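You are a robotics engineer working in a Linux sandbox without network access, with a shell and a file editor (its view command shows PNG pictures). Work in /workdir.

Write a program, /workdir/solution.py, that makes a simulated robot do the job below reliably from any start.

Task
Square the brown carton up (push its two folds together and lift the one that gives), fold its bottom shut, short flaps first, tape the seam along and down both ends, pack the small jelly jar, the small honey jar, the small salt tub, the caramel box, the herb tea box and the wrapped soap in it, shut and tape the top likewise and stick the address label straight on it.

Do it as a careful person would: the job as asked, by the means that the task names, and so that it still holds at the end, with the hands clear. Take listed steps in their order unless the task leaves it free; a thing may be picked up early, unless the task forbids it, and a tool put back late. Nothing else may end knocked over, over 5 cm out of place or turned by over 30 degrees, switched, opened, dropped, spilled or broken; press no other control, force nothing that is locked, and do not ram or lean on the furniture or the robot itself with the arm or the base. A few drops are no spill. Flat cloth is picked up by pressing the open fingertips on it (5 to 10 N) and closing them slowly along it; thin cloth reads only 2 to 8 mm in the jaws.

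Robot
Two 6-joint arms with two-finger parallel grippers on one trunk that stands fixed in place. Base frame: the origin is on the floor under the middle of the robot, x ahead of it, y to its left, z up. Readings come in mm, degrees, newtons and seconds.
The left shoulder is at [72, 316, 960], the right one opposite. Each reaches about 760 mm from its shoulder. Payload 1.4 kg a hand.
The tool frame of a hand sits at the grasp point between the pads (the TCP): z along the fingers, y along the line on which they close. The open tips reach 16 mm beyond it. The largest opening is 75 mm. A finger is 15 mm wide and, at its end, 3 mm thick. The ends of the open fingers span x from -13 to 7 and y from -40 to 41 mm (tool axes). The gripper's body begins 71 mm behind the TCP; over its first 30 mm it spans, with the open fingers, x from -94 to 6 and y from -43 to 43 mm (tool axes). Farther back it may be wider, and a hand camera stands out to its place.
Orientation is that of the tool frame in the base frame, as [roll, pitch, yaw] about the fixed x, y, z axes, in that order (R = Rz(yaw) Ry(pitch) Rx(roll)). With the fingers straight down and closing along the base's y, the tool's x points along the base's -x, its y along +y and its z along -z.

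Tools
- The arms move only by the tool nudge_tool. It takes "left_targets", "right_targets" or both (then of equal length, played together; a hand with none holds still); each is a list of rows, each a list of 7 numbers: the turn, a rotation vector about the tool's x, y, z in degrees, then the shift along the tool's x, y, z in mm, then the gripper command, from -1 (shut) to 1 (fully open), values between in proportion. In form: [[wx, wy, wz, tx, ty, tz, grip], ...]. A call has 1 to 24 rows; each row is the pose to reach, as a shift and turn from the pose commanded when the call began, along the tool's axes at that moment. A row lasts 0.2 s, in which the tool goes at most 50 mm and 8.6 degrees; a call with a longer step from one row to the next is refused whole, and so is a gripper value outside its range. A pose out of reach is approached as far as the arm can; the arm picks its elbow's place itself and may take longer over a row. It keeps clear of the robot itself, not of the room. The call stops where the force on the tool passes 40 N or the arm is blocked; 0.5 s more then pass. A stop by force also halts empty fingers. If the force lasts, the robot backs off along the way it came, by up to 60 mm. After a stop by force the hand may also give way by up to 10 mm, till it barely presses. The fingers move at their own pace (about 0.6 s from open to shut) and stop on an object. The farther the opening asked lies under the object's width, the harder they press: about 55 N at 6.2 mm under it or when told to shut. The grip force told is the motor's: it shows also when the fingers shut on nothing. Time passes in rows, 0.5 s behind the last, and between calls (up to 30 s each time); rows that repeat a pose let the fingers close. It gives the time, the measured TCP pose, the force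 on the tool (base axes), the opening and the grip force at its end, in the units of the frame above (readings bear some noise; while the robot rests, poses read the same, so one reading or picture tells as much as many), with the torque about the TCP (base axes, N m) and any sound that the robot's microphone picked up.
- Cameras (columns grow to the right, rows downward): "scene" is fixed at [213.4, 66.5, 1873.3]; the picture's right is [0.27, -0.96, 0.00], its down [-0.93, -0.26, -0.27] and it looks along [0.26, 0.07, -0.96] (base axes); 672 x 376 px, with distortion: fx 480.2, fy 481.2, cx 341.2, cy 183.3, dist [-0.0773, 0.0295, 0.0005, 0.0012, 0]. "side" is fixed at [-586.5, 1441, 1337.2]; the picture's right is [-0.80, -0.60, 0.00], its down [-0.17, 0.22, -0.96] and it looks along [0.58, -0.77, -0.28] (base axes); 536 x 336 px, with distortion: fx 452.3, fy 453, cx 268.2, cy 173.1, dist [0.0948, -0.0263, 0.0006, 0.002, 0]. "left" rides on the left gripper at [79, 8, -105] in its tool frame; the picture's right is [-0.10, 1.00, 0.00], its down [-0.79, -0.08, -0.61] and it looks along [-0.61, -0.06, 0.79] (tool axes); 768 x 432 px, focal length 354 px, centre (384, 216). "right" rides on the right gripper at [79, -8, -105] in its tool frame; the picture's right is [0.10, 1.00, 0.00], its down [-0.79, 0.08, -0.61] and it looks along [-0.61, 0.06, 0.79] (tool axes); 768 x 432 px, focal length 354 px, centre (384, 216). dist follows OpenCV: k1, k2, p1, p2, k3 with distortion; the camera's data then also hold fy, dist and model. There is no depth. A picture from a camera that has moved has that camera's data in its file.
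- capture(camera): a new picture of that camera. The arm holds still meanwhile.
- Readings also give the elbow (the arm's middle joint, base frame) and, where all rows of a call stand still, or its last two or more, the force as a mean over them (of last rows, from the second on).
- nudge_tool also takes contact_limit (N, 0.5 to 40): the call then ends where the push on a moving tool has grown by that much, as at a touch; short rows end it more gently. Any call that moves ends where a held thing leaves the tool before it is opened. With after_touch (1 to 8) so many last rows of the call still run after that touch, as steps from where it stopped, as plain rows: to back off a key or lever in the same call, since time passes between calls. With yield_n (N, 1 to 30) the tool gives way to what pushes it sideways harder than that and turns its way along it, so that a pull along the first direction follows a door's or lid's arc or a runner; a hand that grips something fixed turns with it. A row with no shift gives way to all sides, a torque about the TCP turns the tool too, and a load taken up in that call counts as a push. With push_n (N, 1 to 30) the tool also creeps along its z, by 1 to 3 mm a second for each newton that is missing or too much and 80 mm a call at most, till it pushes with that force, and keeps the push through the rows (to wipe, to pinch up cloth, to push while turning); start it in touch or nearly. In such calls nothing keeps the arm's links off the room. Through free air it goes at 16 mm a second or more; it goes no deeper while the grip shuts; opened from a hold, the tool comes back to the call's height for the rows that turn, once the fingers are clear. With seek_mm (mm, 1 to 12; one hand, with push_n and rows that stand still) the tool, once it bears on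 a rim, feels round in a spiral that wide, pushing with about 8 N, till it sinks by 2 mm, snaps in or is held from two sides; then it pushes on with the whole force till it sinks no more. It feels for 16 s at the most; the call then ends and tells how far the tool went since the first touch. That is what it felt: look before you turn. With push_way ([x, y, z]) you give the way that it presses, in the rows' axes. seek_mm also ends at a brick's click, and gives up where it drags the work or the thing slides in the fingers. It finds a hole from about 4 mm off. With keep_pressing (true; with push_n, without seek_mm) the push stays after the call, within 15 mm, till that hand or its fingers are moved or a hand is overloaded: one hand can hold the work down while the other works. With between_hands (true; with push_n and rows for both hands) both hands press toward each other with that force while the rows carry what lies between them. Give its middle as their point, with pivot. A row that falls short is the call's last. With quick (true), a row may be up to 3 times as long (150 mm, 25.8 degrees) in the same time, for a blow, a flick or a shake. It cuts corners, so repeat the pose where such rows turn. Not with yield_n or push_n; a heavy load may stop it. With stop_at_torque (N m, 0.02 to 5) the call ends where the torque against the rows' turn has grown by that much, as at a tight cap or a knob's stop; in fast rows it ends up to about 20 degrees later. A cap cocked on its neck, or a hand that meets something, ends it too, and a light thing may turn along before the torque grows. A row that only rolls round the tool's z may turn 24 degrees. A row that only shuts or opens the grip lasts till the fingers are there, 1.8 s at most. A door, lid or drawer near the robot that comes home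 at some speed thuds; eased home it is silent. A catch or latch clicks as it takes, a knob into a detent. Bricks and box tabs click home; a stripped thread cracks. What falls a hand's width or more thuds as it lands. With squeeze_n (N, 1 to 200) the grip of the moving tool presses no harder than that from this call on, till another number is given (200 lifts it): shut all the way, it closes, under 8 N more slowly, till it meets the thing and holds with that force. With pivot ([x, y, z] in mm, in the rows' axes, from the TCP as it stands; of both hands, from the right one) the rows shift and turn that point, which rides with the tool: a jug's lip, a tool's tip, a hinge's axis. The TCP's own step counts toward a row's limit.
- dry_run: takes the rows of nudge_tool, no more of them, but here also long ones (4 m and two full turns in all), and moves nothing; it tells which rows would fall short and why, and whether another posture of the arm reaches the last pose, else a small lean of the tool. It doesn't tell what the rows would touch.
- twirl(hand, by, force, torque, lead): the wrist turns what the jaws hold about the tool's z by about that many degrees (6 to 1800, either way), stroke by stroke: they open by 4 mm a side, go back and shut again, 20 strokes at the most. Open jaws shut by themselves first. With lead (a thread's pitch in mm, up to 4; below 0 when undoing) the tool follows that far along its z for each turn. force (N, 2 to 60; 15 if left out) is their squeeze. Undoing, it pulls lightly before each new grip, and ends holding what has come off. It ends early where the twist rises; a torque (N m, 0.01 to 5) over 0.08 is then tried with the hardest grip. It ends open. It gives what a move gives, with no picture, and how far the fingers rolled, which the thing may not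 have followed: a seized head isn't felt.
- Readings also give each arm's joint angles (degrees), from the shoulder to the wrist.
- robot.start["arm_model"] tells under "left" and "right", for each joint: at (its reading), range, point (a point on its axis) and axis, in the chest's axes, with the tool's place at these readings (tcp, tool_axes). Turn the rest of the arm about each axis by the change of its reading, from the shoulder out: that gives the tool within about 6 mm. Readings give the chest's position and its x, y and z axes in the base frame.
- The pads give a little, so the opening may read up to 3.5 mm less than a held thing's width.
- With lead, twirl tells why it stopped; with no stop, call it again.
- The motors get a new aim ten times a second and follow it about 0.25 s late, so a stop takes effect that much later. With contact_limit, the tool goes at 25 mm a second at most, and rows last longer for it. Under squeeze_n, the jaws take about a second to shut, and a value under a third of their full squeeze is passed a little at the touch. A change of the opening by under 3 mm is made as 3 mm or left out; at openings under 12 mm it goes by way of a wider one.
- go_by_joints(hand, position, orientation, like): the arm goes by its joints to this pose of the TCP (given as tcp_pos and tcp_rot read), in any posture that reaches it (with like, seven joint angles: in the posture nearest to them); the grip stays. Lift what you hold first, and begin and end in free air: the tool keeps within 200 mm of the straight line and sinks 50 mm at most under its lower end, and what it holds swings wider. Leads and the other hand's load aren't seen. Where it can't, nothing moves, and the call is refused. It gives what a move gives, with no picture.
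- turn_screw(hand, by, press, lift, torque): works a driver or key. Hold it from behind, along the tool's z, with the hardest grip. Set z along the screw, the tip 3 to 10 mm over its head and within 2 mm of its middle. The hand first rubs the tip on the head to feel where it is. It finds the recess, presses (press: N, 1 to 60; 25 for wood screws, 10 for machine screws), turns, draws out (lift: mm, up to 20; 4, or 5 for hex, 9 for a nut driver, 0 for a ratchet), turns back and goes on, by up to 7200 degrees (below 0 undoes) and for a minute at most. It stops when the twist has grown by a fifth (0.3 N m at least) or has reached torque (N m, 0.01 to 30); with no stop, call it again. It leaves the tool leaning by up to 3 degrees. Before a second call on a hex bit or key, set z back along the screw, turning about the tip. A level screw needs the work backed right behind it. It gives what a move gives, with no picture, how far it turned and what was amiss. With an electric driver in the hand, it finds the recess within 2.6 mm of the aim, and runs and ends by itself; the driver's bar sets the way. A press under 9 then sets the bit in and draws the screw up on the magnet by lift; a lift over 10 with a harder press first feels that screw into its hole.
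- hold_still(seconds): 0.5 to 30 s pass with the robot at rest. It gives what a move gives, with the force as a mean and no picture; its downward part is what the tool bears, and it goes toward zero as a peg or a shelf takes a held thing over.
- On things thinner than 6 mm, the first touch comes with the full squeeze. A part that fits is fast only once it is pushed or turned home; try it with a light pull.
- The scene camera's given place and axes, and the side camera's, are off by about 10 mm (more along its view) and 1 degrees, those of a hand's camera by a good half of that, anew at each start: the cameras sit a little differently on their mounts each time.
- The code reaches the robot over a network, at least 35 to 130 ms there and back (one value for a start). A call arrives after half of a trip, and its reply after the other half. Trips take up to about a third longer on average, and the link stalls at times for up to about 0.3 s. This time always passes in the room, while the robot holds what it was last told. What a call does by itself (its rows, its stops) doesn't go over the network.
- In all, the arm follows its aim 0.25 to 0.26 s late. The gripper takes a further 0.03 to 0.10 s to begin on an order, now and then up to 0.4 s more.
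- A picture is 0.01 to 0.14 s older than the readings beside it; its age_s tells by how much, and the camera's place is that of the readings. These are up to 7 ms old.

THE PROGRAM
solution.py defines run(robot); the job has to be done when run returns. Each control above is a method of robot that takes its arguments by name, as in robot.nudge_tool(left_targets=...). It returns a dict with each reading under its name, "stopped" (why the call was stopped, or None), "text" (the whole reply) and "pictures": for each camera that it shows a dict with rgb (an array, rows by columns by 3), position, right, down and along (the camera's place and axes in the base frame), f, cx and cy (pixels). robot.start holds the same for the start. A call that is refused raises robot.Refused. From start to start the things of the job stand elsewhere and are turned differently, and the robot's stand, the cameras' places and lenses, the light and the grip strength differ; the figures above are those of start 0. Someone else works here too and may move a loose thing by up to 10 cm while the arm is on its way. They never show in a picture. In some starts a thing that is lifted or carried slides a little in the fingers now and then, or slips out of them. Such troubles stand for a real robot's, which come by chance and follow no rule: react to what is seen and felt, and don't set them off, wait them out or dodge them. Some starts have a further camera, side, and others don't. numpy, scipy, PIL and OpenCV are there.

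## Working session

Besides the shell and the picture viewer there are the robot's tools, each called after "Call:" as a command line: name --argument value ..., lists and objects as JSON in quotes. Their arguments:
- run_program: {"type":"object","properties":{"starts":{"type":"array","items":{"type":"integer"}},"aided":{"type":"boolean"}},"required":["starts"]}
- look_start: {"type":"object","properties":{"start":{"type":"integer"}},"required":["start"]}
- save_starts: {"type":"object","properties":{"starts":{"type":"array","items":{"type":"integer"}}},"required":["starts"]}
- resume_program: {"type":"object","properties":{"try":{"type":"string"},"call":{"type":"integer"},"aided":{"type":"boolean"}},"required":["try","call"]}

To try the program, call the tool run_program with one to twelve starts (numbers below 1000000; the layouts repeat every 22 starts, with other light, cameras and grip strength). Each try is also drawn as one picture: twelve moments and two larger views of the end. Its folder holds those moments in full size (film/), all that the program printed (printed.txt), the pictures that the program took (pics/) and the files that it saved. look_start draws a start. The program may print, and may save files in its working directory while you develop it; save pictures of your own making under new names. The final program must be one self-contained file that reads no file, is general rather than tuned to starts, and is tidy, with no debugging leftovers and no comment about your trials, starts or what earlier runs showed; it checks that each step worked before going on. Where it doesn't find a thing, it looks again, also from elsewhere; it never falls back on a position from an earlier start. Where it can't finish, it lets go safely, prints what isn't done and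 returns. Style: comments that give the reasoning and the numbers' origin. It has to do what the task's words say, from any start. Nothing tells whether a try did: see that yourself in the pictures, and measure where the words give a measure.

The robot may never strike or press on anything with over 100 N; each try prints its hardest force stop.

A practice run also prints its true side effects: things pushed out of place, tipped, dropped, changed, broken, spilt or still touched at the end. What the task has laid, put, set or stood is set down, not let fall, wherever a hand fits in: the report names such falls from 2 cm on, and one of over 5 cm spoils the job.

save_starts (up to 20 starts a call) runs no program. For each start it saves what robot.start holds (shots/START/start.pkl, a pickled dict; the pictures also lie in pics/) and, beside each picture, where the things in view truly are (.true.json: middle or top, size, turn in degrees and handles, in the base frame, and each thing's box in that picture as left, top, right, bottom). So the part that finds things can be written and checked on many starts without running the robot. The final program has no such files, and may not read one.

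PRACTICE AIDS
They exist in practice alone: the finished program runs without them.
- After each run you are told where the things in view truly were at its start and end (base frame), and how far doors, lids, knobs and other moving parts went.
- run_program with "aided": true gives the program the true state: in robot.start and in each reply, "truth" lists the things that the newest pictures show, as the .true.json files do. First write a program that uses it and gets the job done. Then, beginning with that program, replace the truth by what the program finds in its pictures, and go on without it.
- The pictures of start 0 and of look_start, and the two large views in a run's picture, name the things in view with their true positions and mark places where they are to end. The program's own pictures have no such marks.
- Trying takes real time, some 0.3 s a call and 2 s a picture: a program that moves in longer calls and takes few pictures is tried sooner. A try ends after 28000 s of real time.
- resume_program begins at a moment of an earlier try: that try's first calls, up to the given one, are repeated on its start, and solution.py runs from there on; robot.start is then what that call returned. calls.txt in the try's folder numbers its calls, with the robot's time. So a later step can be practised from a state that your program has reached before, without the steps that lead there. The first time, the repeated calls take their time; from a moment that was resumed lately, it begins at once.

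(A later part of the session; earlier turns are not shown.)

```bash
cd /workdir; cat dev/ex.py dev/opt.py dev/job.py
```

```text
from core import *
def start(robot,run=None,ck=None,cal='start0'):
    b=Bot(robot)
    if run: b.restore(run,ck)
    else:
        C=pickle.load(open(f'/workdir/dev/cal_{cal}.pkl','rb'))
        for a in (b.L,b.R): x=C[a.h]; a.off=x[:6]; a.cam=x[6:12]; a.flex=x[12:]; a.sync()
    return b
def settle(b,a,n=2,tol=2.5,tag='settle'):
    for i in range(n):
        if np.linalg.norm(a.p-a.aim[0])<tol: break
        a.trim=a.trim+a.motor(*a.aim)[0]-a.q(); b.move(a,tag='')
    b.show(a,tag)
def look(b,a,eye,at,lift=20,g=-1):
    b.move(a,*look_near(a.h,eye,at,lift),g,joint=True,tag=''); b.snap(a.h)
GAM=30; GRIP=V(45,0,-12); RPT=toolR(GAM).T@(ROLLER-GRIP)
def pick_gun(b):
    a=b.R; G=rot(Z,45); R=G@toolR(GAM); p=V(545,-319,749)+G@GRIP
    b.move(a,p+Z*120,R,1,joint=True); b.move(a,p+Z*40); b.move(a,p,step=10); settle(b,a); a.trim*=0
    b.move(a,g=-1,n=5); a.load=(4.3,toolR(GAM).T@(V(105,10,0)-GRIP)); b.move(a,p+Z*180,step=20)
def lean(az,deg,y):
    """tool pointing down, leaning its tips toward azimuth az by deg; closing axis near y"""
    return frame(V(cosd(az)*sind(deg),sind(az)*sind(deg),-cosd(deg)),y=y)
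RD=frame(-Z,x=-X)
def tool(fwd=0,side=0,spin=0,yaw=0):
    """down; spin about own axis (ccw from above), tips toward +y by side, tips forward by fwd, all in a frame yawed by yaw"""
    return rot(Z,yaw)@rot(Y,-fwd)@rot(X,side)@rot(Z,spin)@RD
def truth(b,name):
    for t in b.r.get('truth',[]):
        if t['name']==name: b.mem[name]=t
    return b.mem.get(name)
def st(b,cam='scene'):
    b.snap(cam); T={t['name']:t for t in b.r['truth']}; o=''
    for k in ('brown carton','brown carton inside'):
        if k in T: t=T[k]; o+=f" {k[6:7]}{k[13:15]} {[int(v) for v in t.get('centre',t.get('top'))]} yaw {t.get('yaw')} tilt {t.get('tilt')};"
    for k,t in sorted(T.items(),key=lambda kt:kt[0].split()[::-1]):
        if 'now' in t: o+=' '+''.join(w[0] for w in k.split()[2:4])+f"={t['now']:.0f}"
    print('    ',o)
TIP=V(-3,0,16); PAD=V(-3,-37.5,13)
def pickplace(b,a,p,q,R=None):
    R=tool(0,0,0,0) if R is None else R
    b.move(a,p+Z*90,R,1,joint=True,tag=''); b.move(a,p,step=20,tag=''); b.move(a,g=-1,n=4,tag=''); b.move(a,p+Z*110,tag='')
    b.move(a,q+Z*110,joint=True,tag=''); b.move(a,q,step=20,tag=''); b.move(a,g=1,n=4,tag=''); b.move(a,q+Z*110,tag='')
def both(b,pl,pr,fl,fr,n=3,tag=None,Rl=None,Rr=None,ptl=TIP,ptr=TIP):
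    b.play({b.L:b.L.plan([(pl,Rl,None,fl)],pt=ptl,n=n),b.R:b.R.plan([(pr,Rr,None,fr)],pt=ptr,n=n)},tag=tag)
from core import *
def vik(h,p,R):
    s=SIDE[h]; W=p-R@TOOL; w=W-BASE[h]; A=np.arctan2(w[...,1],w[...,0]); O=0*A
    u=np.stack([np.cos(A),np.sin(A),O],-1); n=np.stack([-np.sin(A),np.cos(A),O],-1); z=R[...,2]
    e=np.arctan2(z[...,2],(z*u).sum(-1)); e=np.where(e>np.pi/2,e-2*np.pi,e)
    dd=np.cos(e)[...,None]*u+np.sin(e)[...,None]*Z; x5=np.cross(n,dd)
    a5=np.arctan2(-(n*z).sum(-1),(dd*z).sum(-1)); a6=np.arctan2(-(x5*R[...,1]).sum(-1),(x5*R[...,0]).sum(-1))
    r=(w*u).sum(-1)-L0-L3*np.cos(e); hh=w[...,2]-L3*np.sin(e); D=np.hypot(r,hh)
    b=np.arccos(np.clip((D*D-L1*L1-L2*L2)/(2*L1*L2),-1,1)); e1=np.arctan2(hh,r)+np.arctan2(L2*np.sin(b),L1+L2*np.cos(b))
    q=np.degrees(np.stack([s*A,np.pi/2-e1,b,e1-b-e,s*a5,s*a6],-1))+V(0,0,BEND,-BEND,90,0); q[...,3]=wrap(q[...,3])
    m=np.minimum(np.minimum(q-QLO,QHI-q).min(-1),np.degrees(b)-20-np.maximum(0,D-L1-L2))
    S=BASE[h]+L0*u; E=S+L1*(np.cos(e1)[...,None]*u+np.sin(e1)[...,None]*Z); P=W-L3*dd
    return q,m,(S,E,P,W,x5)
def hand_spheres(h,gap):
    g=gap/2; o=[]
    for k in (1,-1):
        o+=[(-3,k*(g+2),10,5),(-5,k*(g+4),-3,8),(-8,k*(g+7),-20,12),(-25,k*(g+8),-35,13),(-8,k*(g+12),-47,15),(-42,k*(g+12),-54,15),(-76,k*(g+12),-56,15),(-14,k*25,-72,20),(-74,k*25,-72,20)]
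    o+=[(-44,0,-100,32),(-44,0,-135,32),(-44,0,-166,34),(82,-8*SIDE[h],-108,20),(10,0,-135,8),(45,0,-128,8)]
    return np.array(o,float)
def body(h,p,R,gap):
    q,m,(S,E,P,W,x5)=vik(h,p,R); o=hand_spheres(h,gap)
    c=[W-70*x5,(W+P)/2-30*x5]+[P+(E-P)*t for t in (0,.2,.4,.6,.8,1)]+[E+(S-E)*t for t in (.2,.4,.6)]
    return np.concatenate([p[...,None,:]+np.einsum('...ij,kj->...ki',R,o[:,:3]),np.stack(c,-2)],-2),np.r_[o[:,3],40,38,38,36,36,36,42,52,42,36,36],q,m
SOFT=np.isin(NAMES,('tip','f1','f2'))
def cands(tilts=(0,10,20,30,40,50,60),daz=22.5,dspin=15):
    o=[]
    for t in tilts:
        for A in (np.arange(0,360,daz) if t else [0]):
            T=rot(V(sind(A),-cosd(A),0),t)
            o+=[T@rot(Z,s)@frame(-Z,x=-X) for s in np.arange(0,360,dspin)]
    return np.array(o)
ALL=cands()
def best(b,a,pts,boxes=None,pt=V(-3,0,16),gap=0,C=None,prefer=None,cap=20,wp=.15,other=True,show=True):
    """one orientation for all pts; boxes: list per point of boxes that only the finger ends may touch"""
    C=ALL if C is None else C; keep=np.arange(len(C)); clear=np.full(len(C),float(cap)); marg=np.full(len(C),99.); who=np.full(len(C),'',object)
    o=b.R if a is b.L else b.L
    oc=body(o.h,*o.aim,(o.grip+1)*37.5)[:2] if other is True else other
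    for i,p in enumerate(pts):
        R=C[keep]; P=p-R@pt; q,m,_=vik(a.h,P,R); q=q-a.off
        m=np.minimum(m,np.minimum(q-QLO,QHI-q).min(-1)); marg[keep]=np.minimum(marg[keep],m)
        ok=m>min(3,m.max()-1); keep=keep[ok]; c,r,_,_=body(a.h,P[ok],R[ok],gap)
        D={k:boxdist(c,v)-r for k,v in b.obst.items()}; D['table']=np.where(SOFT,99,c[...,2]-r-720)
        for j,v in enumerate(boxes[i] if boxes else []): D[j]=np.where(SOFT,99,boxdist(c,v)-r)
        if oc: D['arm']=(np.linalg.norm(c[:,:,None]-oc[0],axis=-1)-oc[1]).min(-1)-r
        for k,d in D.items():
            w=d.min(-1)<clear[keep]; clear[keep[w]]=d.min(-1)[w]; who[keep[w]]=[f'{i}/{k}/{NAMES[j]}' for j in d.argmin(-1)[w]]
    sc=clear[keep]+np.minimum(marg[keep],15)
    if prefer is not None:
        dev=np.degrees(np.arccos(np.clip(C[keep][...,2]@prefer if prefer.ndim==1 else (np.einsum('nij,ij->n',C[keep],prefer)-1)/2,-1,1))); sc=sc-wp*dev
    k=keep[sc.argmax()]; R=C[k]
    if show: print(f'  best {a.h[0]} tilt {np.degrees(np.arccos(-R[2,2])):.0f} az {np.degrees(np.arctan2(R[1,2],R[0,2])):.0f} cam {np.degrees(np.arctan2(R[1,0],R[0,0])):.0f} clear {clear[k]:.0f} {who[k]} marg {marg[k]:.0f}')
    return R
class Box:
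    """standing carton: C = middle of the walls, a = long axis; flaps up"""
    def __init__(s,C,az): s.C=np.asarray(C,float); s.az=az; s.a=V(cosd(az),sind(az),0); s.n=np.cross(Z,s.a)
    def side(s,k):  # 'a+','a-','n+','n-' -> outward, hinge middle, half length
        e=(s.a if k[0]=='a' else s.n)*(1 if k[1]=='+' else -1)
        return (e,s.C+110*e+47*Z,71) if k[0]=='a' else (e,s.C+75*e+50.5*Z,106)
    def on(s,k,t,r=60,o=3,along=0):
        e,H,_=s.side(k); return H+r*(Z*cosd(t)-e*sind(t))+o*(e*cosd(t)+Z*sind(t))+along*(s.n if k[0]=='a' else s.a)
    def flap(s,k,t):
        e,H,w=s.side(k); u=Z*cosd(t)-e*sind(t); return (H+38*u,V(38,w,2),np.c_[u,np.cross(Z,e),np.cross(u,np.cross(Z,e))])
    def wall(s,k):
        e,H,w=s.side(k); return (V(H[0],H[1],(H[2]+720)/2),V((H[2]-720)/2,w+4,2),np.c_[Z,np.cross(Z,e),-e])
    def boxes(s,ang):
        return [s.flap(k,t) for k,t in zip(('a+','a-','n+','n-'),ang) if t is not None]+[s.wall(k) for k in ('a+','a-','n+','n-')]
if __name__=='__main__':
    import time
    R=ALL[::37]; p=V(400,-100,850)+0*R[:,0]
    q,m,_=vik('right',p,R); print(max(abs(ik('right',p[i],R[i])[0]-q[i]).max() for i in range(len(R))))
    i=20; print(abs(spheres('right',q[i],0)[0]-body('right',p,R,0)[0][i]).max())
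def score(b,a,P,R,gaps,boxes,other=None,cap=20):
    """P[N,K,3] TCP, R[N,K,3,3] -> clear, margin, who, spheres"""
    N,K=P.shape[:2]; clear=np.full(N,float(cap)); marg=np.full(N,99.); who=np.full(N,'',object); S=[]
    for i in range(K):
        c,r,q,m=body(a.h,P[:,i],R[:,i],gaps[i]); q=q-a.off; S.append(c)
        marg=np.minimum(marg,np.minimum(m,np.minimum(q-QLO,QHI-q).min(-1)))
        D={k:boxdist(c,v)-r for k,v in b.obst.items()}; D['table']=np.where(SOFT,99,c[...,2]-r-720)
        for j,v in enumerate(boxes[i]): D[j]=np.where(SOFT,99,boxdist(c,v)-r)
        if other: D['arm']=(np.linalg.norm(c[:,:,None]-other[0],axis=-1)-other[1]).min(-1)-r
        for k,d in D.items():
            w=d.min(-1)<clear; clear[w]=d.min(-1)[w]; who[w]=[f'{i}/{k}/{NAMES[j]}' for j in d.argmin(-1)[w]]
    return clear,marg,who,(np.stack(S,1),r)
def pair(sl,sr,bl=0,br=0,top=25):
    """best pair of candidates for both arms"""
    v=[s[0]+np.minimum(s[1],12)-100*(s[1]<3)+x for s,x in((sl,bl),(sr,br))]; I,J=[np.argsort(-x)[:top] for x in v]; o=[]
    for i in I:
        d=(np.linalg.norm(sl[3][0][i][None,:,:,None]-sr[3][0][J][:,:,None],axis=-1)-sl[3][1][:,None]-sr[3][1]).min((1,2,3))
        o+=[(v[0][i]+v[1][j]+2*min(x,25),i,j,x) for j,x in zip(J,d)]
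    _,i,j,d=max(o); print(f'  pair arms {d:.0f}',[(round(s[0][k]),round(s[1][k]),s[2][k]) for s,k in((sl,i),(sr,j))]); return i,j
from ex import *
from opt import *
CAP=V(-3,-10,2)
def prep17(b):
    L,R=b.L,b.R
    b.obst['feeder']=(V(570,335,757),V(75,55,39),np.eye(3)); b.obst['gun']=(V(590,-310,749),V(154,63,29),rot(Z,45))
    b.move(L,V(433,266,900),tool(),1,joint=True,tag=''); b.snap('left'); b.move(L,V(433,266,850),tag=''); b.snap('left')
    pickplace(b,L,V(*truth(b,'small jelly jar')['centre'])+Z*10,V(330,560,762))
    b.move(R,V(485,-30,800),tool(15),1,joint=True,pt=TIP,tag=''); b.move(R,V(485,-30,732),pt=TIP,step=20,tag='')
    b.move(R,f=V(0,0,-4),pt=TIP,n=2,tag=''); b.move(R,V(455,-130,732),f=V(0,-2,-4),pt=TIP,step=15,tag=''); b.move(R,V(455,-130,800),f=0*X,pt=TIP,step=20,tag=''); st(b)
def square(b):
    L,R=b.L,b.R
    c=V(*truth(b,'brown carton inside')['top']); yl=c[1]+110; x=c[0]+45
    def fold(th): return V(x,yl-220-150*cosd(th),724+150*sind(th))
    def diag(th): return unit(V(0,220+150*cosd(th),-150*sind(th)))
    b.move(L,V(x,yl+20,780),tool(5,-35),-1,joint=True,pt=TIP,tag=''); b.move(R,V(x,yl-390,780),tool(5,0),-1,joint=True,pt=TIP,tag='')
    both(b,V(x,yl+15,725),V(x,yl-385,722),None,None,tag='')
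    both(b,V(x,yl+3,725),V(x,yl-373,722),V(0,-3,-2),V(0,3,-1),tag='')
    both(b,None,None,V(0,-12,-3),V(0,12,-1),tag=''); both(b,None,V(x,yl-373,745),None,V(0,12,0),tag='')
    for f in (16,20,24,28):
        both(b,None,None,V(0,-f,-3),V(0,f,0),tag=''); st(b)
        if truth(b,'brown carton left wall')['now']>4: print('opened at',f); break
    for th,f in ((13,16),(22,14),(32,12),(45,9),(60,7),(75,5),(90,4),(100,3)):
        d=diag(th)
        both(b,None,fold(th)+V(0,-4,-10),V(0,-f*d[1],-1),d*f,n=4,tag='',Rl=tool(5,-max(35,th-62)),Rr=tool(5+th/5,-th/10))
    st(b)
    b.play({R:R.plan([(fold(th)+V(0,-4,-10),None,None,0*X) for th in (85,70,55,40)]+[(fold(40)+V(0,-30,40),)],pt=TIP,step=15)},tag=''); st(b)
    th=truth(b,'brown carton left wall')['now']
    b.move(R,fold(th)+V(0,-30,40),tool(15,35),1,pt=CAP,tag=''); b.move(R,fold(th)+V(0,-4,4),pt=CAP,step=15,tag='')
    for th,f in ((60,5),(75,4),(90,3)):
        d=diag(th); both(b,None,fold(th)+V(0,-4,4),V(0,-f*d[1],-1),d*f,n=4,tag='',ptr=CAP)
    both(b,None,fold(105)+V(0,-4,4),V(0,-1,-1),V(0,1,-7),n=4,ptr=CAP,tag=''); st(b)
    b.move(L,V(x,yl+90,850),tool(5,-30),f=0*X,pt=TIP,tag='')
    b.play({R:R.plan([(fold(th)+V(0,-4,4),tool(22,35),None,V(0,0,-8)) for th in (120,135)],pt=CAP,step=10)}); st(b)
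    b.call('hold_still',seconds=25)
    b.play({R:R.plan([(fold(th)+V(0,-4,4),None,None,V(0,0,0)) for th in (120,105,90)]+[(fold(85)+V(0,-50,60),)],pt=CAP,step=10)},tag=''); st(b)
def tip_up(b,c,r,zc,h,dx=0):
    """c: middle of the walls; pinch r in front of it, end with the middle at height zc"""
    L,R=b.L,b.R; p=c-X*r
    for a,k in ((L,1),(R,-1)):
        b.move(a,p+V(0,k*150,100),tool(20,-48*k),-1,joint=True,pt=TIP,tag='')
    both(b,p+Y*135,p-Y*135,None,None,n=6,tag='')
    both(b,p+Y*117,p-Y*117,None,None,tag=''); both(b,None,None,V(0,-5.5,0),V(0,5.5,0)); st(b)
    for t,z in ((.33,.6),(.66,.85),(1,1)):
        q=p+(V(c[0]+dx,c[1],h)-p)*V(t,t,z)
        both(b,q+Y*117,q-Y*117,None,None,n=7,tag=''); st(b)
    q=V(c[0]+dx,c[1],zc+r)
    both(b,q+Y*117,q-Y*117,None,None,n=5); st(b)
    both(b,None,None,0*X,0*X,tag=''); both(b,q+Y*150,q-Y*150,None,None,tag=''); st(b)
def carton(b):
    for c in ('scene','left','right'):
        if c!='scene': b.snap(c)
        for k in ('brown carton left wall','brown carton right wall','brown carton'):
            if any(t['name']==k for t in b.r['truth']): truth(b,k); b.mem['t'+k]=b.n
        if all(b.mem.get('t'+k,-9)>b.n-3 for k in ('brown carton left wall','brown carton right wall','brown carton')): break
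    cl,cr,cf=[V(*b.mem[k]['centre']) for k in ('brown carton left wall','brown carton right wall','brown carton')]
    C=(cl+cr)/2; a=unit((cl-cr)*V(1,1,0)); d=unit((cf-C)*V(1,1,0))
    if a[1]<0: a=-a
    if d[0]<0: d=-d
    return C,a,d
def az(v): return np.degrees(np.arctan2(v[1],v[0]))

def short_flaps(b,tops=(0,30,60,90,110,130),g=.3):
    L,R=b.L,b.R
    C,a,d=carton(b); yaw=az(a)-90; print(C,a,d)
    def P(k,t,r=60,o=5): return C+k*110*a+Z*47+r*(Z*cosd(t)-k*a*sind(t))+o*(k*a*cosd(t)+Z*sind(t))
    def T(k): return tool(0,-30*k,-90*k,yaw)
    for h,k in((L,1),(R,-1)): b.move(h,P(k,0,60,40),T(k),g,joint=True,pt=TIP,tag='')
    for t in tops:
        both(b,P(1,t),P(-1,t),None,None,n=4,tag=None if t>80 else ''); st(b)
    b.snap('left'); b.save('short')
    both(b,P(1,90,60,20),P(-1,90,60,20),None,None,n=4,tag='');  both(b,P(1,30,80,30),P(-1,30,80,30),None,None,n=4,tag=''); st(b)
def pp(b):
    b.snap('scene'); print('    ',[(t['name'][13:14],[int(v) for v in t['centre']],t.get('now',(t.get('tilt'),t.get('yaw')))) for t in b.r['truth'] if t['name'] in('brown carton','brown carton left wall','brown carton right wall')])
def park(b,a):
    k=-SIDE[a.h]; b.move(a,V(250,k*420,1000),tool(0,0,0,0),joint=True,tag='')
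def stand(b,c,a,C,az1=35,tau=30):
    """tube lying with wall middle c, long axis a (pointing left); right hand takes the right flap"""
    R=b.R; m=np.cross(Z,a); F0=np.c_[a,m,Z]
    T=F0.T@tool(90-tau,0,0,az(a)-90); g=V(-110,113,15)
    a1=V(cosd(az1),sind(az1),0); F1=np.c_[a1,Z,np.cross(a1,Z)]
    b.move(R,c+F0@(g+V(0,30,90)),tool(45,0,0,az(a)-90),0.2,joint=True,tag='')
    b.move(R,c+F0@(g+V(0,30,12)),F0@T,joint=True,tag=''); b.move(R,c+F0@g,step=10,tag='in')
    b.play({R:R.plan([(None,None,-1)],n=5)},squeeze_n=200); R.load=(1.2,T.T@(-g))
    v=rotvec(F1@F0.T); way=[]
    for t in (0,.2,.4,.6,.8,1):
        F=rv(v*t)@F0; low=127*abs(F[2,1])+77*abs(F[2,2])+112*abs(F[2,0])
        p=c+(C-c)*t; p[2]=720+low+25; way.append((p+F@g,F@T))
    b.play({R:R.plan(way,step=25,turn=5)},tag='flip'); pp(b)
    p=V(C[0],C[1],720+127)+F1@g
    R.load=None; b.move(R,p,step=8,tag='down'); pp(b)

def let_go(b,a,back=40):
    b.play({a:a.plan([(None,None,0)],n=4)},tag=''); b.move(a,a.aim[0]+Z*back,tag='')
def box(b,cams=('scene','left','right')):
    """standing carton from the truth"""
    for c in cams:
        b.snap(c); T={t['name'][13:]:t for t in b.r['truth'] if t['name'].startswith('brown carton')}
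        if '' in T or 'inside' in T: break
    t=T.get('',T.get('inside')); yaw=t['yaw']; a=V(cosd(yaw),sind(yaw),0)
    th=[T[k]['now'] if k!='back wall' else 180-T[k]['now'] for k in('left wall','right wall','back wall') if k in T]; th=th[0] if th else 90
    if '' in T:
        F=V(*T['']['centre']); up=-1 if F[2]<800 else 1; C=F+75*(rot(Z,up*th)@a)
    else: C=V(*t['top'][:2],847 if t['top'][2]>880 else 777)
    B=Box(C,(yaw+45)%180-45); B.th=th; print('     box',C.round(),B.az,th); return B
def normal(B,k,t): e=B.side(k)[0]; return -(e*cosd(t)+Z*sind(t))
def angs(keys,t,rest):
    return [t if k in keys else r for k,r in zip(('a+','a-','n+','n-'),rest)]
def fold2(b,B,keys,top,f,rest,r=55,along=(0,0),g=-1):
    L,R=b.L,b.R; ts=(0,45,90,top); T={}
    for a,k,al in zip((L,R),keys,along):
        e=B.side(k)[0]; b.obst['half']=(B.C-e*(200-3)+Z*150,V(200,300,300),np.c_[e,np.cross(Z,e),Z])
        T[a]=best(b,a,[B.on(k,0,100,30,al)]+[B.on(k,t,r,3,al) for t in ts],[B.boxes(angs(keys,t,rest)) for t in (0,)+ts],prefer=-Z,other=None,gap=(g+1)*37.5); del b.obst['half']
    A=list(zip((L,R),keys,along))
    b.play({a:a.plan([(B.on(k,0,100,30,al),T[a],g)],pt=TIP,joint=True) for a,k,al in A},tag='')
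    b.play({a:a.plan([(B.on(k,0,r,20,al),)],pt=TIP,n=2) for a,k,al in A},tag='')
    def go(t0,t1,f,tag='',o=3):
        b.play({a:sum([[a.plan([(B.on(k,t,r,o,al),None,None,normal(B,k,t)*f*min(1,(t+10)/40))],pt=TIP,n=1)[0]] for t in np.linspace(t0,t1,int(abs(t1-t0)/10)+1)],[]) for a,k,al in A},tag=tag)
    return go
def tip_angle(a,B,k):
    e,H,_=B.side(k); v=a.p+a.R@TIP-H; return np.degrees(np.arctan2(-v@e,v[2])),np.hypot(v@e,v[2])
def fold(b,a,B,k,top,f,rest,r=60,al=0,fmax=12,T=None,log=False):
    ts=(0,45,90,top); t=rest[('a+','a-','n+','n-').index(k)]
    if T is None: T=best(b,a,[B.on(k,0,100,30,al)]+[B.on(k,t,r,3,al) for t in ts],[B.boxes(angs((k,),t,rest)) for t in (0,)+ts],prefer=-Z)
    b.play({a:a.plan([(B.on(k,t,105,30,al),T,-1)],pt=TIP,joint=True)+a.plan([(B.on(k,t,r,20,al),T,-1)],pt=TIP,n=1)*2},tag='')
    for i in range(9):
        t1=min(top,t+40)
        b.play({a:[a.plan([(B.on(k,u,r,3,al),None,None,normal(B,k,u)*f*min(1,(u+10)/40))],pt=TIP,n=1)[0] for u in np.linspace(t,t1,5)[1:]]},tag='')
        m,rr=tip_angle(a,B,k); print(f'   fold {k} aim {t1:.0f} at {m:.0f} r {rr:.0f} f {f} felt',a.felt(TIP))
        if log: st(b)
        if m>top-8: return True
        if m<t1-10: f=min(fmax,f+1.5)
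        t=max(0,m)
def unfold(b,a,B,k,t0,r=60,al=0):
    b.play({a:[a.plan([(B.on(k,u,rr,o,al),None,None,0*X)],pt=TIP,n=1)[0] for u,rr,o in((t0-15,r,3),(90,r,3),(70,r,8),(60,r,35),(60,r+10,75))]},tag='')
def hold_flap(b,a,B,k,rest,al=0):
    e,H,_=B.side(k); p=B.on(k,0,62,0,al); w=np.cross(Z,e)
    C=np.array([frame(-Z*cosd(t)+w*sind(t),y=s*e) for t in range(-50,51,10) for s in (1,-1)])
    T=best(b,a,[p+Z*45,p],[B.boxes(angs((k,),None,rest))]*2,pt=0*X,gap=40,C=C,prefer=-Z)
    b.move(a,p+Z*55,T,0.1,joint=True,tag=''); b.move(a,p,step=20,tag=''); b.play({a:a.plan([(None,None,-1)],n=3)})
```

```bash
cd /workdir; cat dev/flaps.py dev/fl2.py dev/fl3.py dev/fl4.py solution.py; cat dev/lib.py | head -70
```

```text
from job import *
ETIP=V(-10,0,16); EDGE=unit(V(-90,0,-50)-ETIP); KEYS=('a+','a-','n+','n-')
TAU={'a':.27,'n':.4}
def plough_geo(B,k,t,R,al=0,s=25):
    """R[...,3,3] -> fingertip position, force on the flap"""
    e,H,_=B.side(k); w=B.n if k[0]=='a' else B.a
    m=R@EDGE; ph=np.arctan2(-m@e,m[...,2]); t=np.radians(t); f=np.maximum(ph,t)[...,None]
    u=Z*np.cos(t)-e*np.sin(t); tip=H+76*u+2*(e*np.cos(t)+Z*np.sin(t))+np.asarray(al)[...,None]*w
    p=tip-s*(Z*np.cos(f)-e*np.sin(f)); r=np.where(f>t,.076*np.cos(f-t),(76-s)/1000)
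    return p,-(e*np.cos(f)+Z*np.sin(f))*TAU[k[0]]/r
def describe(R): return f'tilt {np.degrees(np.arccos(-R[2,2])):.0f} az {np.degrees(np.arctan2(R[1,2],R[0,2])):.0f} cam {np.degrees(np.arctan2(R[1,0],R[0,0])):.0f}'
def other(b,a):
    o=b.R if a is b.L else b.L
    return body(o.h,*o.aim,(o.grip+1)*37.5)[:2] if hasattr(o,'aim') else None
def plan_plough(b,a,B,k,top,rest,als=(0,),want=56,oc=True):
    e=B.side(k)[0]; m=ALL@EDGE; ph=np.degrees(np.arctan2(-m@e,m[:,2])); pr=np.hypot(m@e,m[:,2])
    ok=(abs(ph-want)<14)&(pr>.75); C=np.repeat(ALL[ok],len(als),0); al=np.tile(als,ok.sum()); ph=np.repeat(ph[ok],len(als)); pr=np.repeat(pr[ok],len(als))
    t0=rest[KEYS.index(k)]; ts=(t0,t0,(t0+top)/2,top)
    P=np.stack([plough_geo(B,k,t,C,al)[0]-C@ETIP+Z*30*(i==0) for i,t in enumerate(ts)],1)
    cl,mg,who,_=score(b,a,P,np.repeat(C[:,None],4,1),[0]*4,[B.boxes(angs((k,),None,rest))]*4,other(b,a) if oc else None)
    v=cl+np.minimum(mg,12)-100*(mg<3)-.5*abs(ph-want)+30*pr-.05*abs(al); i=v.argmax()
    print(f'  plough {a.h[0]} {k} {describe(C[i])} al {al[i]} ph {ph[i]:.0f} pr {pr[i]:.2f} clear {cl[i]:.0f} {who[i]} marg {mg[i]:.0f}')
    return C[i],al[i]
def astride(B,kl,end,th,be,sg):
    e=B.side(kl)[0]; i=-B.side(end)[0]
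    return frame((e*sind(th)-Z*cosd(th))*cosd(be)+i*sind(be),y=sg*(e*cosd(th)+Z*sind(th)))
def plan_twist(b,a,o,B,kl,end,T1=55,d=40):
    far='a+' if end=='a-' else 'a-'; e=B.side(kl)[0]; oe,H,_=B.side(end)
    C=[(be,sg) for be in range(-20,60,10) for sg in(1,-1)]; P=[];Rs=[]
    for be,sg in C:
        R0=astride(B,kl,end,10,be,sg); R1=astride(B,kl,end,T1,be,sg); p0=H-oe*d+e*55; p1=H-oe*d+e*70
        P.append([p0+Z*85-R0@V(-3,-sg*21,16),p0-R0@V(-3,-sg*21,16),p1-R1@V(-3,-sg*4,16)]); Rs.append([R0,R0,R1])
    bx=[B.boxes(angs((kl,),None,(92,92,0,0)))]*3
    S=score(b,a,np.array(P),np.array(Rs),[40,40,4],bx)
    als=(0,-20,-40); C2=np.repeat(ALL,3,0); al=np.tile(als,len(ALL))
    P2=(B.on(far,92,50,2)+al[:,None]*e-C2@TIP)
    m=vik(o.h,P2,C2)[1]>3; C2=C2[m]; al=al[m]; P2=P2[m]
    S2=score(b,o,np.repeat(P2[:,None],3,1),np.repeat(C2[:,None],3,1),[0]*3,[B.boxes(angs((kl,),t,(None,92,0,0))) for t in(0,0,T1)])
    i,j=pair(S,S2,0,10*-C2[:,2,2],top=60); print('   twist',a.h,kl,C[i],describe(C2[j]),al[j]); return C[i],C2[j],al[j]
def plough(b,a,B,k,top,rest,als=(0,),want=56,log=(),pre=None):
    T,al=pre or plan_plough(b,a,B,k,top,rest,als,want); t0=rest[KEYS.index(k)]
    p=plough_geo(B,k,t0,T,al)[0]
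    b.play({a:a.plan([(p+Z*35,T,-1,0*X)],pt=ETIP,joint=True)},tag='')
    ts=[t0]+[t for t in log if t0<t<top]+[top]
    for i,(u,v) in enumerate(zip(ts,ts[1:])):
        way=[(p+Z*5,)] if i==0 else []
        for t in np.linspace(u,v,int((v-u)/12)+2)[1:]:
            q,f=plough_geo(B,k,t,T,al); way.append((q,None,None,f*min(1,.5+(t-t0)/60)))
        b.play({a:a.plan(way,pt=ETIP,step=20)},tag=f'plough {v}'); st(b)
    return T,al
def lift(b,a,B,k,T,al,t1=45):
    p=plough_geo(B,k,t1,T,al)[0]
    b.play({a:a.plan([(p+Z*10,None,None,0*X),(p+Z*60,)],pt=ETIP,step=25)},tag='')
def twist(b,a,B,kl,end,be,sg,T1=55,d=40):
    e=B.side(kl)[0]; oe,H,_=B.side(end); R0=astride(B,kl,end,10,be,sg); p0=H-oe*d+e*55; p1=H-oe*d+e*70
    pt=V(-3,-sg*21,16)
    b.move(a,p0+Z*110,R0,40/37.5-1,joint=True,pt=pt,tag='')
    b.play({a:a.plan([(p0+Z*45,),(p0,None,None,-Z*4)],pt=pt,step=20)},tag='astride'); st(b); b.snap(a.h)
    for U in((.17,.33,.5),(.67,.83,1)):
        pl=[]
        for u in U:
            gap=40*(1-u); pl+=a.plan([(p0+(p1-p0)*min(1,1.3*u),astride(B,kl,end,10+(T1-10)*u,be,sg),gap/37.5-1,-Z*4)],pt=V(-3,-sg*(max(gap,4)/2+1.5),16),n=1)
        b.play({a:pl},tag='twist'); st(b)
def G(gap): return gap/37.5-1
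def face(B,k,t,r,al=0,tau=None):
    return B.on(k,t,r,2,al),normal(B,k,t)*(tau or TAU[k[0]])/(r/1000)
def where(a,B,k,pt):
    e,H,_=B.side(k); v=a.p+a.R@pt-H; return V(-v@e,v[2],np.degrees(np.arctan2(-v@e,v[2])),np.hypot(v@e,v[2])).round()
def shorts(b,B,top=100):
    L,R=b.L,b.R; hz=V(1,1,0)
    T,al=plan_plough(b,L,B,'a+',top,(0,0,0,0),(-20,0),50)
    P=lambda t:plough_geo(B,'a+',t,T,al)
    b.play({L:L.plan([(P(0)[0]+Z*35,T,-1,0*X)],pt=ETIP,joint=True)+L.plan([(P(0)[0]+Z*5,T,-1)],pt=ETIP,n=1)},tag='')
    for t in(15,30):
        p,f=P(t); b.play({L:L.plan([(p,None,None,f)],pt=ETIP,n=3),R:R.plan([(None,None,None,-f*hz*.6)],n=3)},tag=''); print('  L',where(L,B,'a+',ETIP),L.felt(ETIP),R.felt()); st(b)
    sg=np.sign(R.aim[1][:,1]@-B.a); pad=V(-3,sg*15,16); p0=R.aim[0]+R.aim[1]@V(-3,sg*2,16); ar=(p0-B.C)@B.n; r=p0[2]-B.side('a-')[1][2]; print('  pad r',r,ar,describe(R.aim[1]))
    b.play({R:R.plan([(p0,None,G(30))],pt=pad,n=3)},tag='')
    for ts in(((10,30),(20,30),(30,30)),((40,40),(50,50),(60,60)),((72,72),(84,84),(top,top))):
        b.play({R:R.plan([(face(B,'a-',u,52,ar)[0],None,None,face(B,'a-',u,52)[1]*min(1,.5+u/60)) for u,_ in ts],pt=pad,n=1),
                L:L.plan([(P(v)[0],None,None,P(v)[1]) for _,v in ts],pt=ETIP,n=1)},tag='')
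        print('  L',where(L,B,'a+',ETIP),L.felt(ETIP),'R',where(R,B,'a-',pad),R.felt(pad)); st(b)
    b.save('short')
    b.play({R:R.plan([(face(B,'a-',45,55,ar)[0],None,None,0*X),(face(B,'a-',45,55,ar)[0]+Z*70,)],pt=pad,step=25),L:L.plan([(P(45)[0],None,None,0*X),(P(45)[0]+Z*70,)],pt=ETIP,step=25)},tag=''); st(b)
    b.save('shortup')
def fake():
    class F: pass
    b=F(); b.obst={'mount':(V(42,0,872),V(140,430,38),np.eye(3))}
    for h in SIDE: a=F(); a.h=h; a.off=0; setattr(b,h[0].upper(),a)
    return b
if __name__=='__main__':
    b=fake()
    for C,A in((V(428,0,847),33),(V(430,0,847),15),(V(490,0,847),30),(V(490,-60,847),15),(V(490,0,777),30)):
        print(C,A); B=Box(C,A)
        plan_plough(b,b.R,B,'a-',115,(0,0,0,0),(-30,0,30))
        plan_plough(b,b.L,B,'a+',95,(0,60,0,0),(-40,-20,0))
        for kl in('n+','n-'): plan_twist(b,b.R,b.L,B,kl,'a-')
        plan_plough(b,b.L,B,'n+',92,(90,90,25,0),(-50,0,50),62)
        plan_plough(b,b.R,B,'n-',92,(90,90,90,0),(-50,0,50),62)
from flaps import *
def lean_in(B,k,R,sides=(1,-1)):
    """angle from the vertical of the hand's inner outline"""
    e=B.side(k)[0]; M=np.array([(x,y*w,-66) for x in(-80,2) for y in sides for w in(0,26)],float)
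    m=np.einsum('...ij,kj->...ki',R,M); return np.degrees(np.arctan2(-m@e,m[...,2]).max(-1))
def push_pt(B,k,t,ph,al=0,s=20):
    e,H,_=B.side(k); w=B.n if k[0]=='a' else B.a; f=np.maximum(ph,t)[...,None]
    p=B.on(k,t,76,4)+np.asarray(al)[...,None]*w-s*(Z*cosd(f)-e*sind(f)); r=np.where(f>t,.076*cosd(f-t),(76-s)/1000)
    return p,-(e*cosd(f)+Z*sind(f))*TAU[k[0]]/r
def inner(sg,gap): return V(-3,-sg*(max(gap,4)/2+1.5),16)
def twist_way(B,kl,be,sg,u,T1=57,d=45):
    e=B.side(kl)[0]; oe,H,_=B.side('a-'); gap=40*(1-u)
    return H-oe*d+e*(55+15*min(1,1.3*u))-Z*2,astride(B,kl,'a-',8+(T1-8)*u,be,sg),gap
def plan_short(b,B,kl='n-',top=96):
    e=B.side(kl)[0]; al=12*(e@B.n); C=[(be,sg) for be in(20,30,40,50) for sg in(1,-1)]; P=[];Rs=[]; ts=(0,0,50,top)
    for be,sg in C:
        R0=astride(B,kl,'a-',0,be,sg); ph=lean_in(B,'a-',R0,(-sg,)); p,R1,g=twist_way(B,kl,be,sg,1)
        P.append([push_pt(B,'a-',t,ph,al)[0]+Z*35*(i==0)-R0@inner(sg,75) for i,t in enumerate(ts)]+[p-R1@inner(sg,0)]); Rs.append([R0]*4+[R1])
    SR=score(b,b.R,np.array(P),np.array(Rs),[75]*4+[4],[B.boxes(angs((kl,'a-'),None,(t,0,0,0))) for t in ts+(top,)])
    als=(-20,0,20); C2=np.repeat(ALL,3,0); a2=np.tile(als,len(ALL)); ph=lean_in(B,'a+',C2)
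    P2=np.stack([push_pt(B,'a+',t,ph,a2)[0]+Z*35*(i==0)-C2@TIP for i,t in enumerate(ts+(top,))],1)
    m=(vik('left',P2[:,0],C2)[1]>3)&(ph>5)&(ph<65); C2,a2,ph,P2=C2[m],a2[m],ph[m],P2[m]
    SL=score(b,b.L,P2,np.repeat(C2[:,None],5,1),[0]*5,[B.boxes(angs((kl,),t,(None,u,0,0))) for t,u in zip((0,0,0,0,57),ts+(top,))])
    j,i=pair(SL,SR,.15*np.minimum(ph,45)-.1*abs(a2),-.2*np.array(C)[:,0],top=150); print('   short',kl,C[i],describe(C2[j]),a2[j],ph[j].round()); return C[i],al,C2[j],a2[j]
def shorts(b,B,kl='n-',top=96):
    L,R=b.L,b.R; (be,sg),ar,T,al=plan_short(b,B,kl,top); R0=astride(B,kl,'a-',0,be,sg); b.mem['tw']=kl,be,sg,T,al
    A=[(L,'a+',T,al,TIP,-1,lean_in(B,'a+',T)),(R,'a-',R0,ar,inner(sg,75),1,lean_in(B,'a-',R0,(-sg,)))]
    b.play({a:a.plan([(push_pt(B,k,0,ph,l)[0]+Z*35+B.side(k)[0]*12,T,g,0*X)],pt=pt,joint=True) for a,k,T,l,pt,g,ph in A},tag='')
    b.play({a:a.plan([(push_pt(B,k,0,ph,l)[0]+B.side(k)[0]*12,)],pt=pt,n=2) for a,k,T,l,pt,g,ph in A},tag='')
    for ts in((0,10,20,30),(40,50,60),(72,84,top)):
        b.play({a:a.plan([(push_pt(B,k,t,ph,l)[0],None,None,push_pt(B,k,t,ph,l)[1]*min(1,.5+t/20)) for t in ts],pt=pt,n=1) for a,k,T,l,pt,g,ph in A},tag='')
        print('  ',*[(where(a,B,k,pt),a.felt(pt)) for a,k,T,l,pt,g,ph in A]); st(b)
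    b.save('short')
def twist(b,B):
    R=b.R; kl,be,sg,T,al=b.mem['tw']
    for U in((0,0,0),(.17,.33,.5),(.67,.83,1)):
        pl=[]
        for u in U:
            p,R1,gap=twist_way(B,kl,be,sg,u); pl+=R.plan([(p,R1,G(gap),-Z*5)],pt=inner(sg,gap),n=1)
        if U[0]==0: pl=[(q,G(75-35*(i+1)/3),f,w) for i,(q,g,f,w) in enumerate(R.plan([(p,R1,G(40),-Z*5)],pt=inner(sg,40),n=3))]
        b.play({R:pl},tag='twist'); st(b)
    b.save('twisted')
if __name__=='__main__':
    b=fake()
    for C,A in((V(428,0,847),33),(V(430,0,847),15),(V(490,0,847),30),(V(490,-60,847),15),(V(490,0,777),30)):
        print(C,A); B=Box(C,A)
        for kl in('n-','n+'): plan_short(b,B,kl)
from fl2 import *
def be_of(t,be): return 15+(be-15)*np.clip((t-20)/50,0,1)
def near_way(B,kl,be,sg,t,al):
    R0=astride(B,kl,'a-',0,be_of(t,be),sg); p,f=push_pt(B,'a-',t,lean_in(B,'a-',R0,(-sg,)),al,22); return p,R0,f
def plan_short(b,B,kl='n-',top=94):
    e=B.side(kl)[0]; al=14*(e@B.n); C=[(be,sg) for be in(30,40,50) for sg in(1,-1)]; P=[];Rs=[]; ts=(0,0,50,top)
    for be,sg in C:
        W=[near_way(B,kl,be,sg,t,al) for t in ts]; p,R1,g=twist_way(B,kl,be,sg,1)
        P.append([w[0]+Z*35*(i==0)-w[1]@inner(sg,75) for i,w in enumerate(W)]+[p-R1@inner(sg,0)]); Rs.append([w[1] for w in W]+[R1])
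    SR=score(b,b.R,np.array(P),np.array(Rs),[75]*4+[4],[B.boxes(angs((kl,'a-'),None,(top,0,0,0))) for t in ts+(top,)])
    als=(-30,-15,0); C2=np.repeat(ALL,3,0); a2=np.tile(als,len(ALL)); ph=lean_in(B,'a+',C2)
    P2=np.stack([push_pt(B,'a+',t,ph,a2)[0]+Z*35*(i==0)-C2@TIP for i,t in enumerate(ts)]+[B.on('a+',88,32,2)+a2[:,None]*B.n-C2@TIP],1)
    m=(vik('left',P2[:,0],C2)[1]>3)&(ph>25)&(ph<65); C2,a2,ph,P2=C2[m],a2[m],ph[m],P2[m]
    SL=score(b,b.L,P2,np.repeat(C2[:,None],5,1),[0]*5,[B.boxes(angs((kl,),t,(None,u,0,0))) for t,u in zip((0,0,0,0,57),ts+(top,))])
    SL=SL[:3]+((SL[3][0][:,[4]*5],SL[3][1]),)
    j,i=pair(SL,SR,.15*np.minimum(ph,45)-.1*abs(a2),-.2*np.array(C)[:,0],top=150); print('   short',kl,C[i],describe(C2[j]),a2[j],ph[j].round()); return C[i],al,C2[j],a2[j]
def far_flap(b,B,kl='n-',top=94):
    L,R=b.L,b.R; (be,sg),ar,T,al=plan_short(b,B,kl,top); b.mem['tw']=kl,be,sg,T,al; b.mem['ar']=ar; ph=lean_in(B,'a+',T); hz=V(1,1,0)
    P=lambda t:push_pt(B,'a+',t,ph,al)
    b.move(L,P(0)[0]+Z*35+B.a*8,T,-1,0*X,pt=TIP,joint=True,tag='')
    for ts in((0,10,20,30),(40,50,60),(72,84,top)):
        b.play({L:L.plan([(P(t)[0],None,None,P(t)[1]*min(1,.3+t/15)) for t in ts],pt=TIP,n=1),R:R.plan([(None,None,None,-P(t)[1]*hz*.6) for t in ts],n=1)},tag='')
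        print('  ',where(L,B,'a+',TIP),L.felt(TIP)); st(b)
    b.play({L:L.plan([(P(60)[0]+Z*5,None,None,0*X),(hook(B,ph,al)[0]+Z*25,)],pt=TIP,n=2),R:R.plan([(None,None,0,0*X)],n=3)},tag='')
    b.save('far')
def hook(B,ph,al,F=3.0):
    e,H,_=B.side('a+'); return H+3*e+Z*2+al*B.n-20*(Z*cosd(ph)-e*sind(ph)),-(e+Z*np.tan(np.radians(ph)))*F
def near_flap(b,B,top=94):
    L,R=b.L,b.R; kl,be,sg,T,al=b.mem['tw']; ar=b.mem['ar']; pt=inner(sg,75); W=lambda t:near_way(B,kl,be,sg,t,ar); ph=lean_in(B,'a+',T)
    b.move(R,R.aim[0]+V(10,0,40),tool(15)@tool().T@R.aim[1],tag='')
    b.move(R,W(0)[0]+Z*35-B.a*18,W(0)[1],1,pt=pt,joint=True,tag='')
    p,f=hook(B,ph,al)
    b.play({R:R.plan([(W(0)[0]-B.a*12,)],pt=pt,n=2),L:L.plan([(p,None,None,f*.2)],pt=TIP,n=2)},tag='')
    H=B.side('a-')[1]+ar*B.n
    def go(steps):
        b.play({R:R.plan([(H+B.a*d+Z*h,astride(B,kl,'a-',0,t,sg),None,B.a*fh-Z*fv) for d,h,t,fh,fv,k in steps],pt=pt,n=1),
                L:L.plan([(None,None,None,f*k) for d,h,t,fh,fv,k in steps],pt=TIP,n=1)},tag='')
        print('  ',where(R,B,'a-',pt),R.felt(pt),where(L,B,'a+',TIP),L.felt(TIP)); st(b)
    go([(0,56,15,2,0,.6),(12,55,15,3.5,0,1),(24,53,15,3.5,.5,1),(34,50,15,3.5,1,1),(42,46,15,3.3,1.5,1)])
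    go([(48,36,19,3,2.5,.9),(52,24,24,2.5,3.3,.7),(54,12,30,1.7,4,.5),(52,2,35,.8,4.5,.3),(48,-3,be,0,4.5,.2)])
    b.play({L:L.plan([(p+Z*30,None,None,0*X),(B.on('a+',55,58,10,al),),(B.on('a+',92,55,2,al),None,None,-Z*3)],pt=TIP,n=2)},tag='')
    print('  ',where(L,B,'a+',TIP),L.felt(TIP)); st(b)
    b.save('short')
if __name__=='__main__':
    b=fake()
    for C,A in((V(428,0,847),33),(V(430,0,847),15),(V(490,0,847),30),(V(490,-60,847),15),(V(490,0,777),30)):
        print(C,A); B=Box(C,A)
        for kl in('n-',): plan_short(b,B,kl)
from fl3 import *
def push_cands(h,B,k,ts,als,lo=20,hi=65):
    C=np.repeat(ALL,len(als),0); al=np.tile(als,len(ALL)); ph=lean_in(B,k,C); m=(ph>lo)&(ph<hi)&(C[:,:,2]@B.side(k)[0]>-.1); C,al,ph=C[m],al[m],ph[m]
    P=np.stack([push_pt(B,k,t,ph,al)[0]+Z*35*(i==0)-C@TIP for i,t in enumerate(ts)],1)
    m=vik(h,P[:,0],C)[1]>3
    return C[m],al[m],ph[m],P[m]
def choose(b,a,B,k,ts,als,rest,oc,tag='',lo=20):
    C,al,ph,P=push_cands(a.h,B,k,ts,als,lo); n=len(ts)
    cl,mg,who,_=score(b,a,P,np.repeat(C[:,None],n,1),[0]*n,[B.boxes(angs((k,),None,rest))]*n,oc,cap=30)
    i=(cl+np.minimum(mg,12)-100*(mg<3)+.15*np.minimum(ph,45)-.05*abs(al)).argmax()
    print(f'  {tag} {a.h[0]} {k} {describe(C[i])} al {al[i]} ph {ph[i]:.0f} clear {cl[i]:.0f} {who[i]} marg {mg[i]:.0f}'); return C[i],al[i],ph[i]
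def carried(B,a,p0,R0):
    D=a.R@R0.T; y=np.degrees(np.arctan2(D[1,0]-D[0,1],D[0,0]+D[1,1])); C=a.p+rot(Z,y)@(B.C-p0); C[2]=B.C[2]; return Box(C,B.az+y)
def pl_at(a,steps,pt):
    """rows that stand still and push with force f at world point p"""
    q=a.motor(*a.aim)[0]; return [(q,a.grip,(f,a.aim[1].T@(p-a.aim[0])),a.aim) for p,f in steps]
def lift(b,*A,h=90):
    pl={}
    for a in A:
        p,R=a.aim; u=unit((p-BASE[a.h])*V(1,1,0))
        for t in range(0,50,5):
            R1=rot(np.cross(u,Z),t)@R
            if a.motor(p+Z*h,R1)[1]>4: break
        pl[a]=a.plan([(p+Z*h,R1,None,0*X)],step=30)
    b.play(pl,tag='')
def long_flaps(b,B,top=93):
    L,R=b.L,b.R; kl,be,sg,T,al=b.mem['tw']; hz=V(1,1,0)
    p,R1,_=twist_way(B,kl,be,sg,1); R2=astride(B,kl,'a-',33,be,sg)
    lift(b,L); b.move(R,p,R2,pt=inner(sg,0),tag=''); st(b); B0=B=box(b); ref=R.pose()
    T,al,ph=choose(b,L,B,'n+',(0,0,50,top),(20,40,60,80),(90,90,0,33),other(b,L),lo=35)
    def go(steps):
        e,H,_=B.side('n+'); W=[(H+al*B.a-e*d+Z*h,-e*fh-Z*fv) for d,h,fh,fv in steps]
        b.play({L:L.plan([(p,None,None,f) for p,f in W],pt=TIP,n=1),R:pl_at(R,[(p*hz+Z*H[2],-f*hz*.85) for p,f in W],None)},tag='')
        B1=carried(B0,R,*ref); print('  ',where(L,B1,'n+',TIP),L.felt(TIP),B1.C,round(B1.az)); st(b); return B1
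    b.move(L,push_pt(B,'n+',0,ph,al)[0]+Z*35+B.n*8,T,-1,0*X,pt=TIP,joint=True,tag='')
    B=go([(-18,60,0,0),(-10,59,3,1.5),(2,58,5.5,3),(14,56,6,3.5),(26,52,6,4)])
    B=go([(36,46,6,4.5),(44,38,5.5,5.5),(50,28,4.5,6.5)])
    B=go([(55,16,3,7.5),(57,5,1.5,9),(57,0,0,14)])
    b.play({R:R.plan([(None,None,G(25),0*X)],n=3)},tag=''); st(b); b.save('left')
    b.move(R,R.aim[0]-R.aim[1][:,2]*90,tag=''); st(b)
    T,al,ph=choose(b,R,B,'n-',(28,28,60,top),(-70,-50,-30),(90,90,92,28),other(b,R)); P=lambda t:push_pt(B,'n-',t,ph,al)
    b.move(R,P(28)[0]+Z*35-B.n*8,T,-1,0*X,pt=TIP,joint=True,tag='')
    for ts in((28,40,50,60),(72,84,top)):
        b.play({R:R.plan([(P(t)[0],None,None,P(t)[1]*min(1,(t-20)/30)) for t in ts],pt=TIP,n=1)},tag='')
        print('  ',where(R,B,'n-',TIP),R.felt(TIP)); st(b)
    b.save('long')
    lift(b,L,R); st(b); b.save('longup')
import sys; sys.path.insert(0,'/workdir/dev')
from fl4 import *
def run(robot):
    b=start(robot,'044_start17','twisted'); L,R=b.L,b.R
    B=Box(V(427,5,846),35); long_flaps(b,B)
import numpy as np, time
from kin import *
class Bot:
    def __init__(s,robot):
        s.robot=robot; s.r=robot.start; s.verbose=True
        s.grip={h:(1.0 if s.r[h+'_finger_gap']>70 else (-1.0 if s.r[h+'_gripper_force']>5 else s.r[h+'_finger_gap']/37.5-1)) for h in SIDE}
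        s.n=0
    def pose(s,h): return np.array(s.r[h+'_tcp_pos'],float),Rot.from_euler('xyz',s.r[h+'_tcp_rot'],degrees=True).as_matrix()
    def q(s,h): return np.delete(np.array(s.r[h+'_joint angles'],float),2)
    def force(s,h): return np.array(s.r[h+'_wrist_force'])
    def gap(s,h): return s.r[h+'_finger_gap']
    def show(s,tag,hs=SIDE):
        for h in hs:
            print(f"#{s.n} {tag} t={s.r['clock']:.0f} {h[0]} p{s.pose(h)[0]} r{np.array(s.r[h+'_tcp_rot'])} F{s.force(h)} gap {s.gap(h)} gf {s.r[h+'_gripper_force']}",s.r['stopped'] or '',s.r.get('sound',''))
    def call(s,name,**kw):
        r=getattr(s.robot,name)(**kw); s.n+=1
        if 'left_tcp_pos' in r: s.r=r
        return r
    def snap(s,c):
        r=s.call('capture',camera=c); return r['pictures'][c]
    def play(s,paths,**kw):
        """paths: {hand:[(p,R,grip),...]} equal length; relative to the measured pose at the start"""
        n=len(next(iter(paths.values()))); ref={h:s.pose(h) for h in paths}
        for i in range(0,n,24):
            a={}
            for h,P in paths.items():
                p0,R0=ref[h]
                a[h+'_targets']=[[*map(float,np.degrees(Rot.from_matrix(R0.T@R).as_rotvec())),*map(float,R0.T@(p-p0)),float(g)] for p,R,g in P[i:i+24]]
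                ref[h]=P[i:i+24][-1][:2]; s.grip[h]=P[i:i+24][-1][2]
            r=s.call('nudge_tool',**a,**kw)
            if r['stopped']: break
        return r
    def line(s,h,way,step=40,turn=7.5,n=None):
        p0,R0=s.pose(h); g0=s.grip[h]; out=[]
        for w in way:
            p=p0 if w[0] is None else np.asarray(w[0],float); R=R0 if len(w)<2 or w[1] is None else w[1]; g=g0 if len(w)<3 else w[2]
            rv=Rot.from_matrix(R0.T@R).as_rotvec()
            k=n or max(1,int(np.ceil(max(np.linalg.norm(p-p0)/step,np.degrees(np.linalg.norm(rv))/turn))))
            out+=[(p0+(p-p0)*i/k,R0@Rot.from_rotvec(rv*i/k).as_matrix(),g) for i in range(1,k+1)]
            p0,R0,g0=p,R,g
        return out
    def jpath(s,h,p,R,g=None):
        q0=ik(h,*s.pose(h))[0]; q1,m=ik(h,np.asarray(p,float),R)
        if m<0: print('UNREACH',h,p,q1,m)
        g=s.grip[h] if g is None else g
        for k in range(1,80):
            P=[fk(h,q0+(q1-q0)*i/k) for i in range(k+1)]
            if all(np.linalg.norm(a[0]-b[0])<45 and np.degrees(Rot.from_matrix(a[1].T@b[1]).magnitude())<8 for a,b in zip(P,P[1:])): break
        return [(a,b,g) for a,b in P[1:]]
    def both(s,paths,**kw):
        n=max(map(len,paths.values()))
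        return s.play({h:P+[P[-1]]*(n-len(P)) for h,P in paths.items()},**kw)
    def move(s,h,p=None,R=None,g=None,step=40,turn=7.5,tag='move',**kw):
        P=s.line(h,[(p,R,s.grip[h] if g is None else g)],step,turn)
        m=min(ik(h,a,b)[1] for a,b,_ in P)
        if m<0: print('LIMIT',h,m,ik(h,*P[-1][:2])[0])
        r=s.play({h:P},**kw)
        if s.verbose: s.show(tag,[h])
        return r
    def jmove(s,h,p,R,g=None,tag='jmove'):
        r=s.play({h:s.jpath(h,p,R,g)})
        if s.verbose: s.show(tag,[h])
        return r
    def move2(s,L,Rr,step=40,turn=7.5,tag='move2',**kw):
        n=max(len(s.line('left',[L],step,turn)),len(s.line('right',[Rr],step,turn)))
        r=s.play({'left':s.line('left',[L],n=n),'right':s.line('right',[Rr],n=n)},**kw)
        if s.verbose: s.show(tag)
        return r
CAM={'left':(V(79,8,-105),unit([-0.61,-0.06,0.79])),'right':(V(79,-8,-105),unit([-0.61,0.06,0.79]))}
def look_pose(h,eye,at,lift=10):
```

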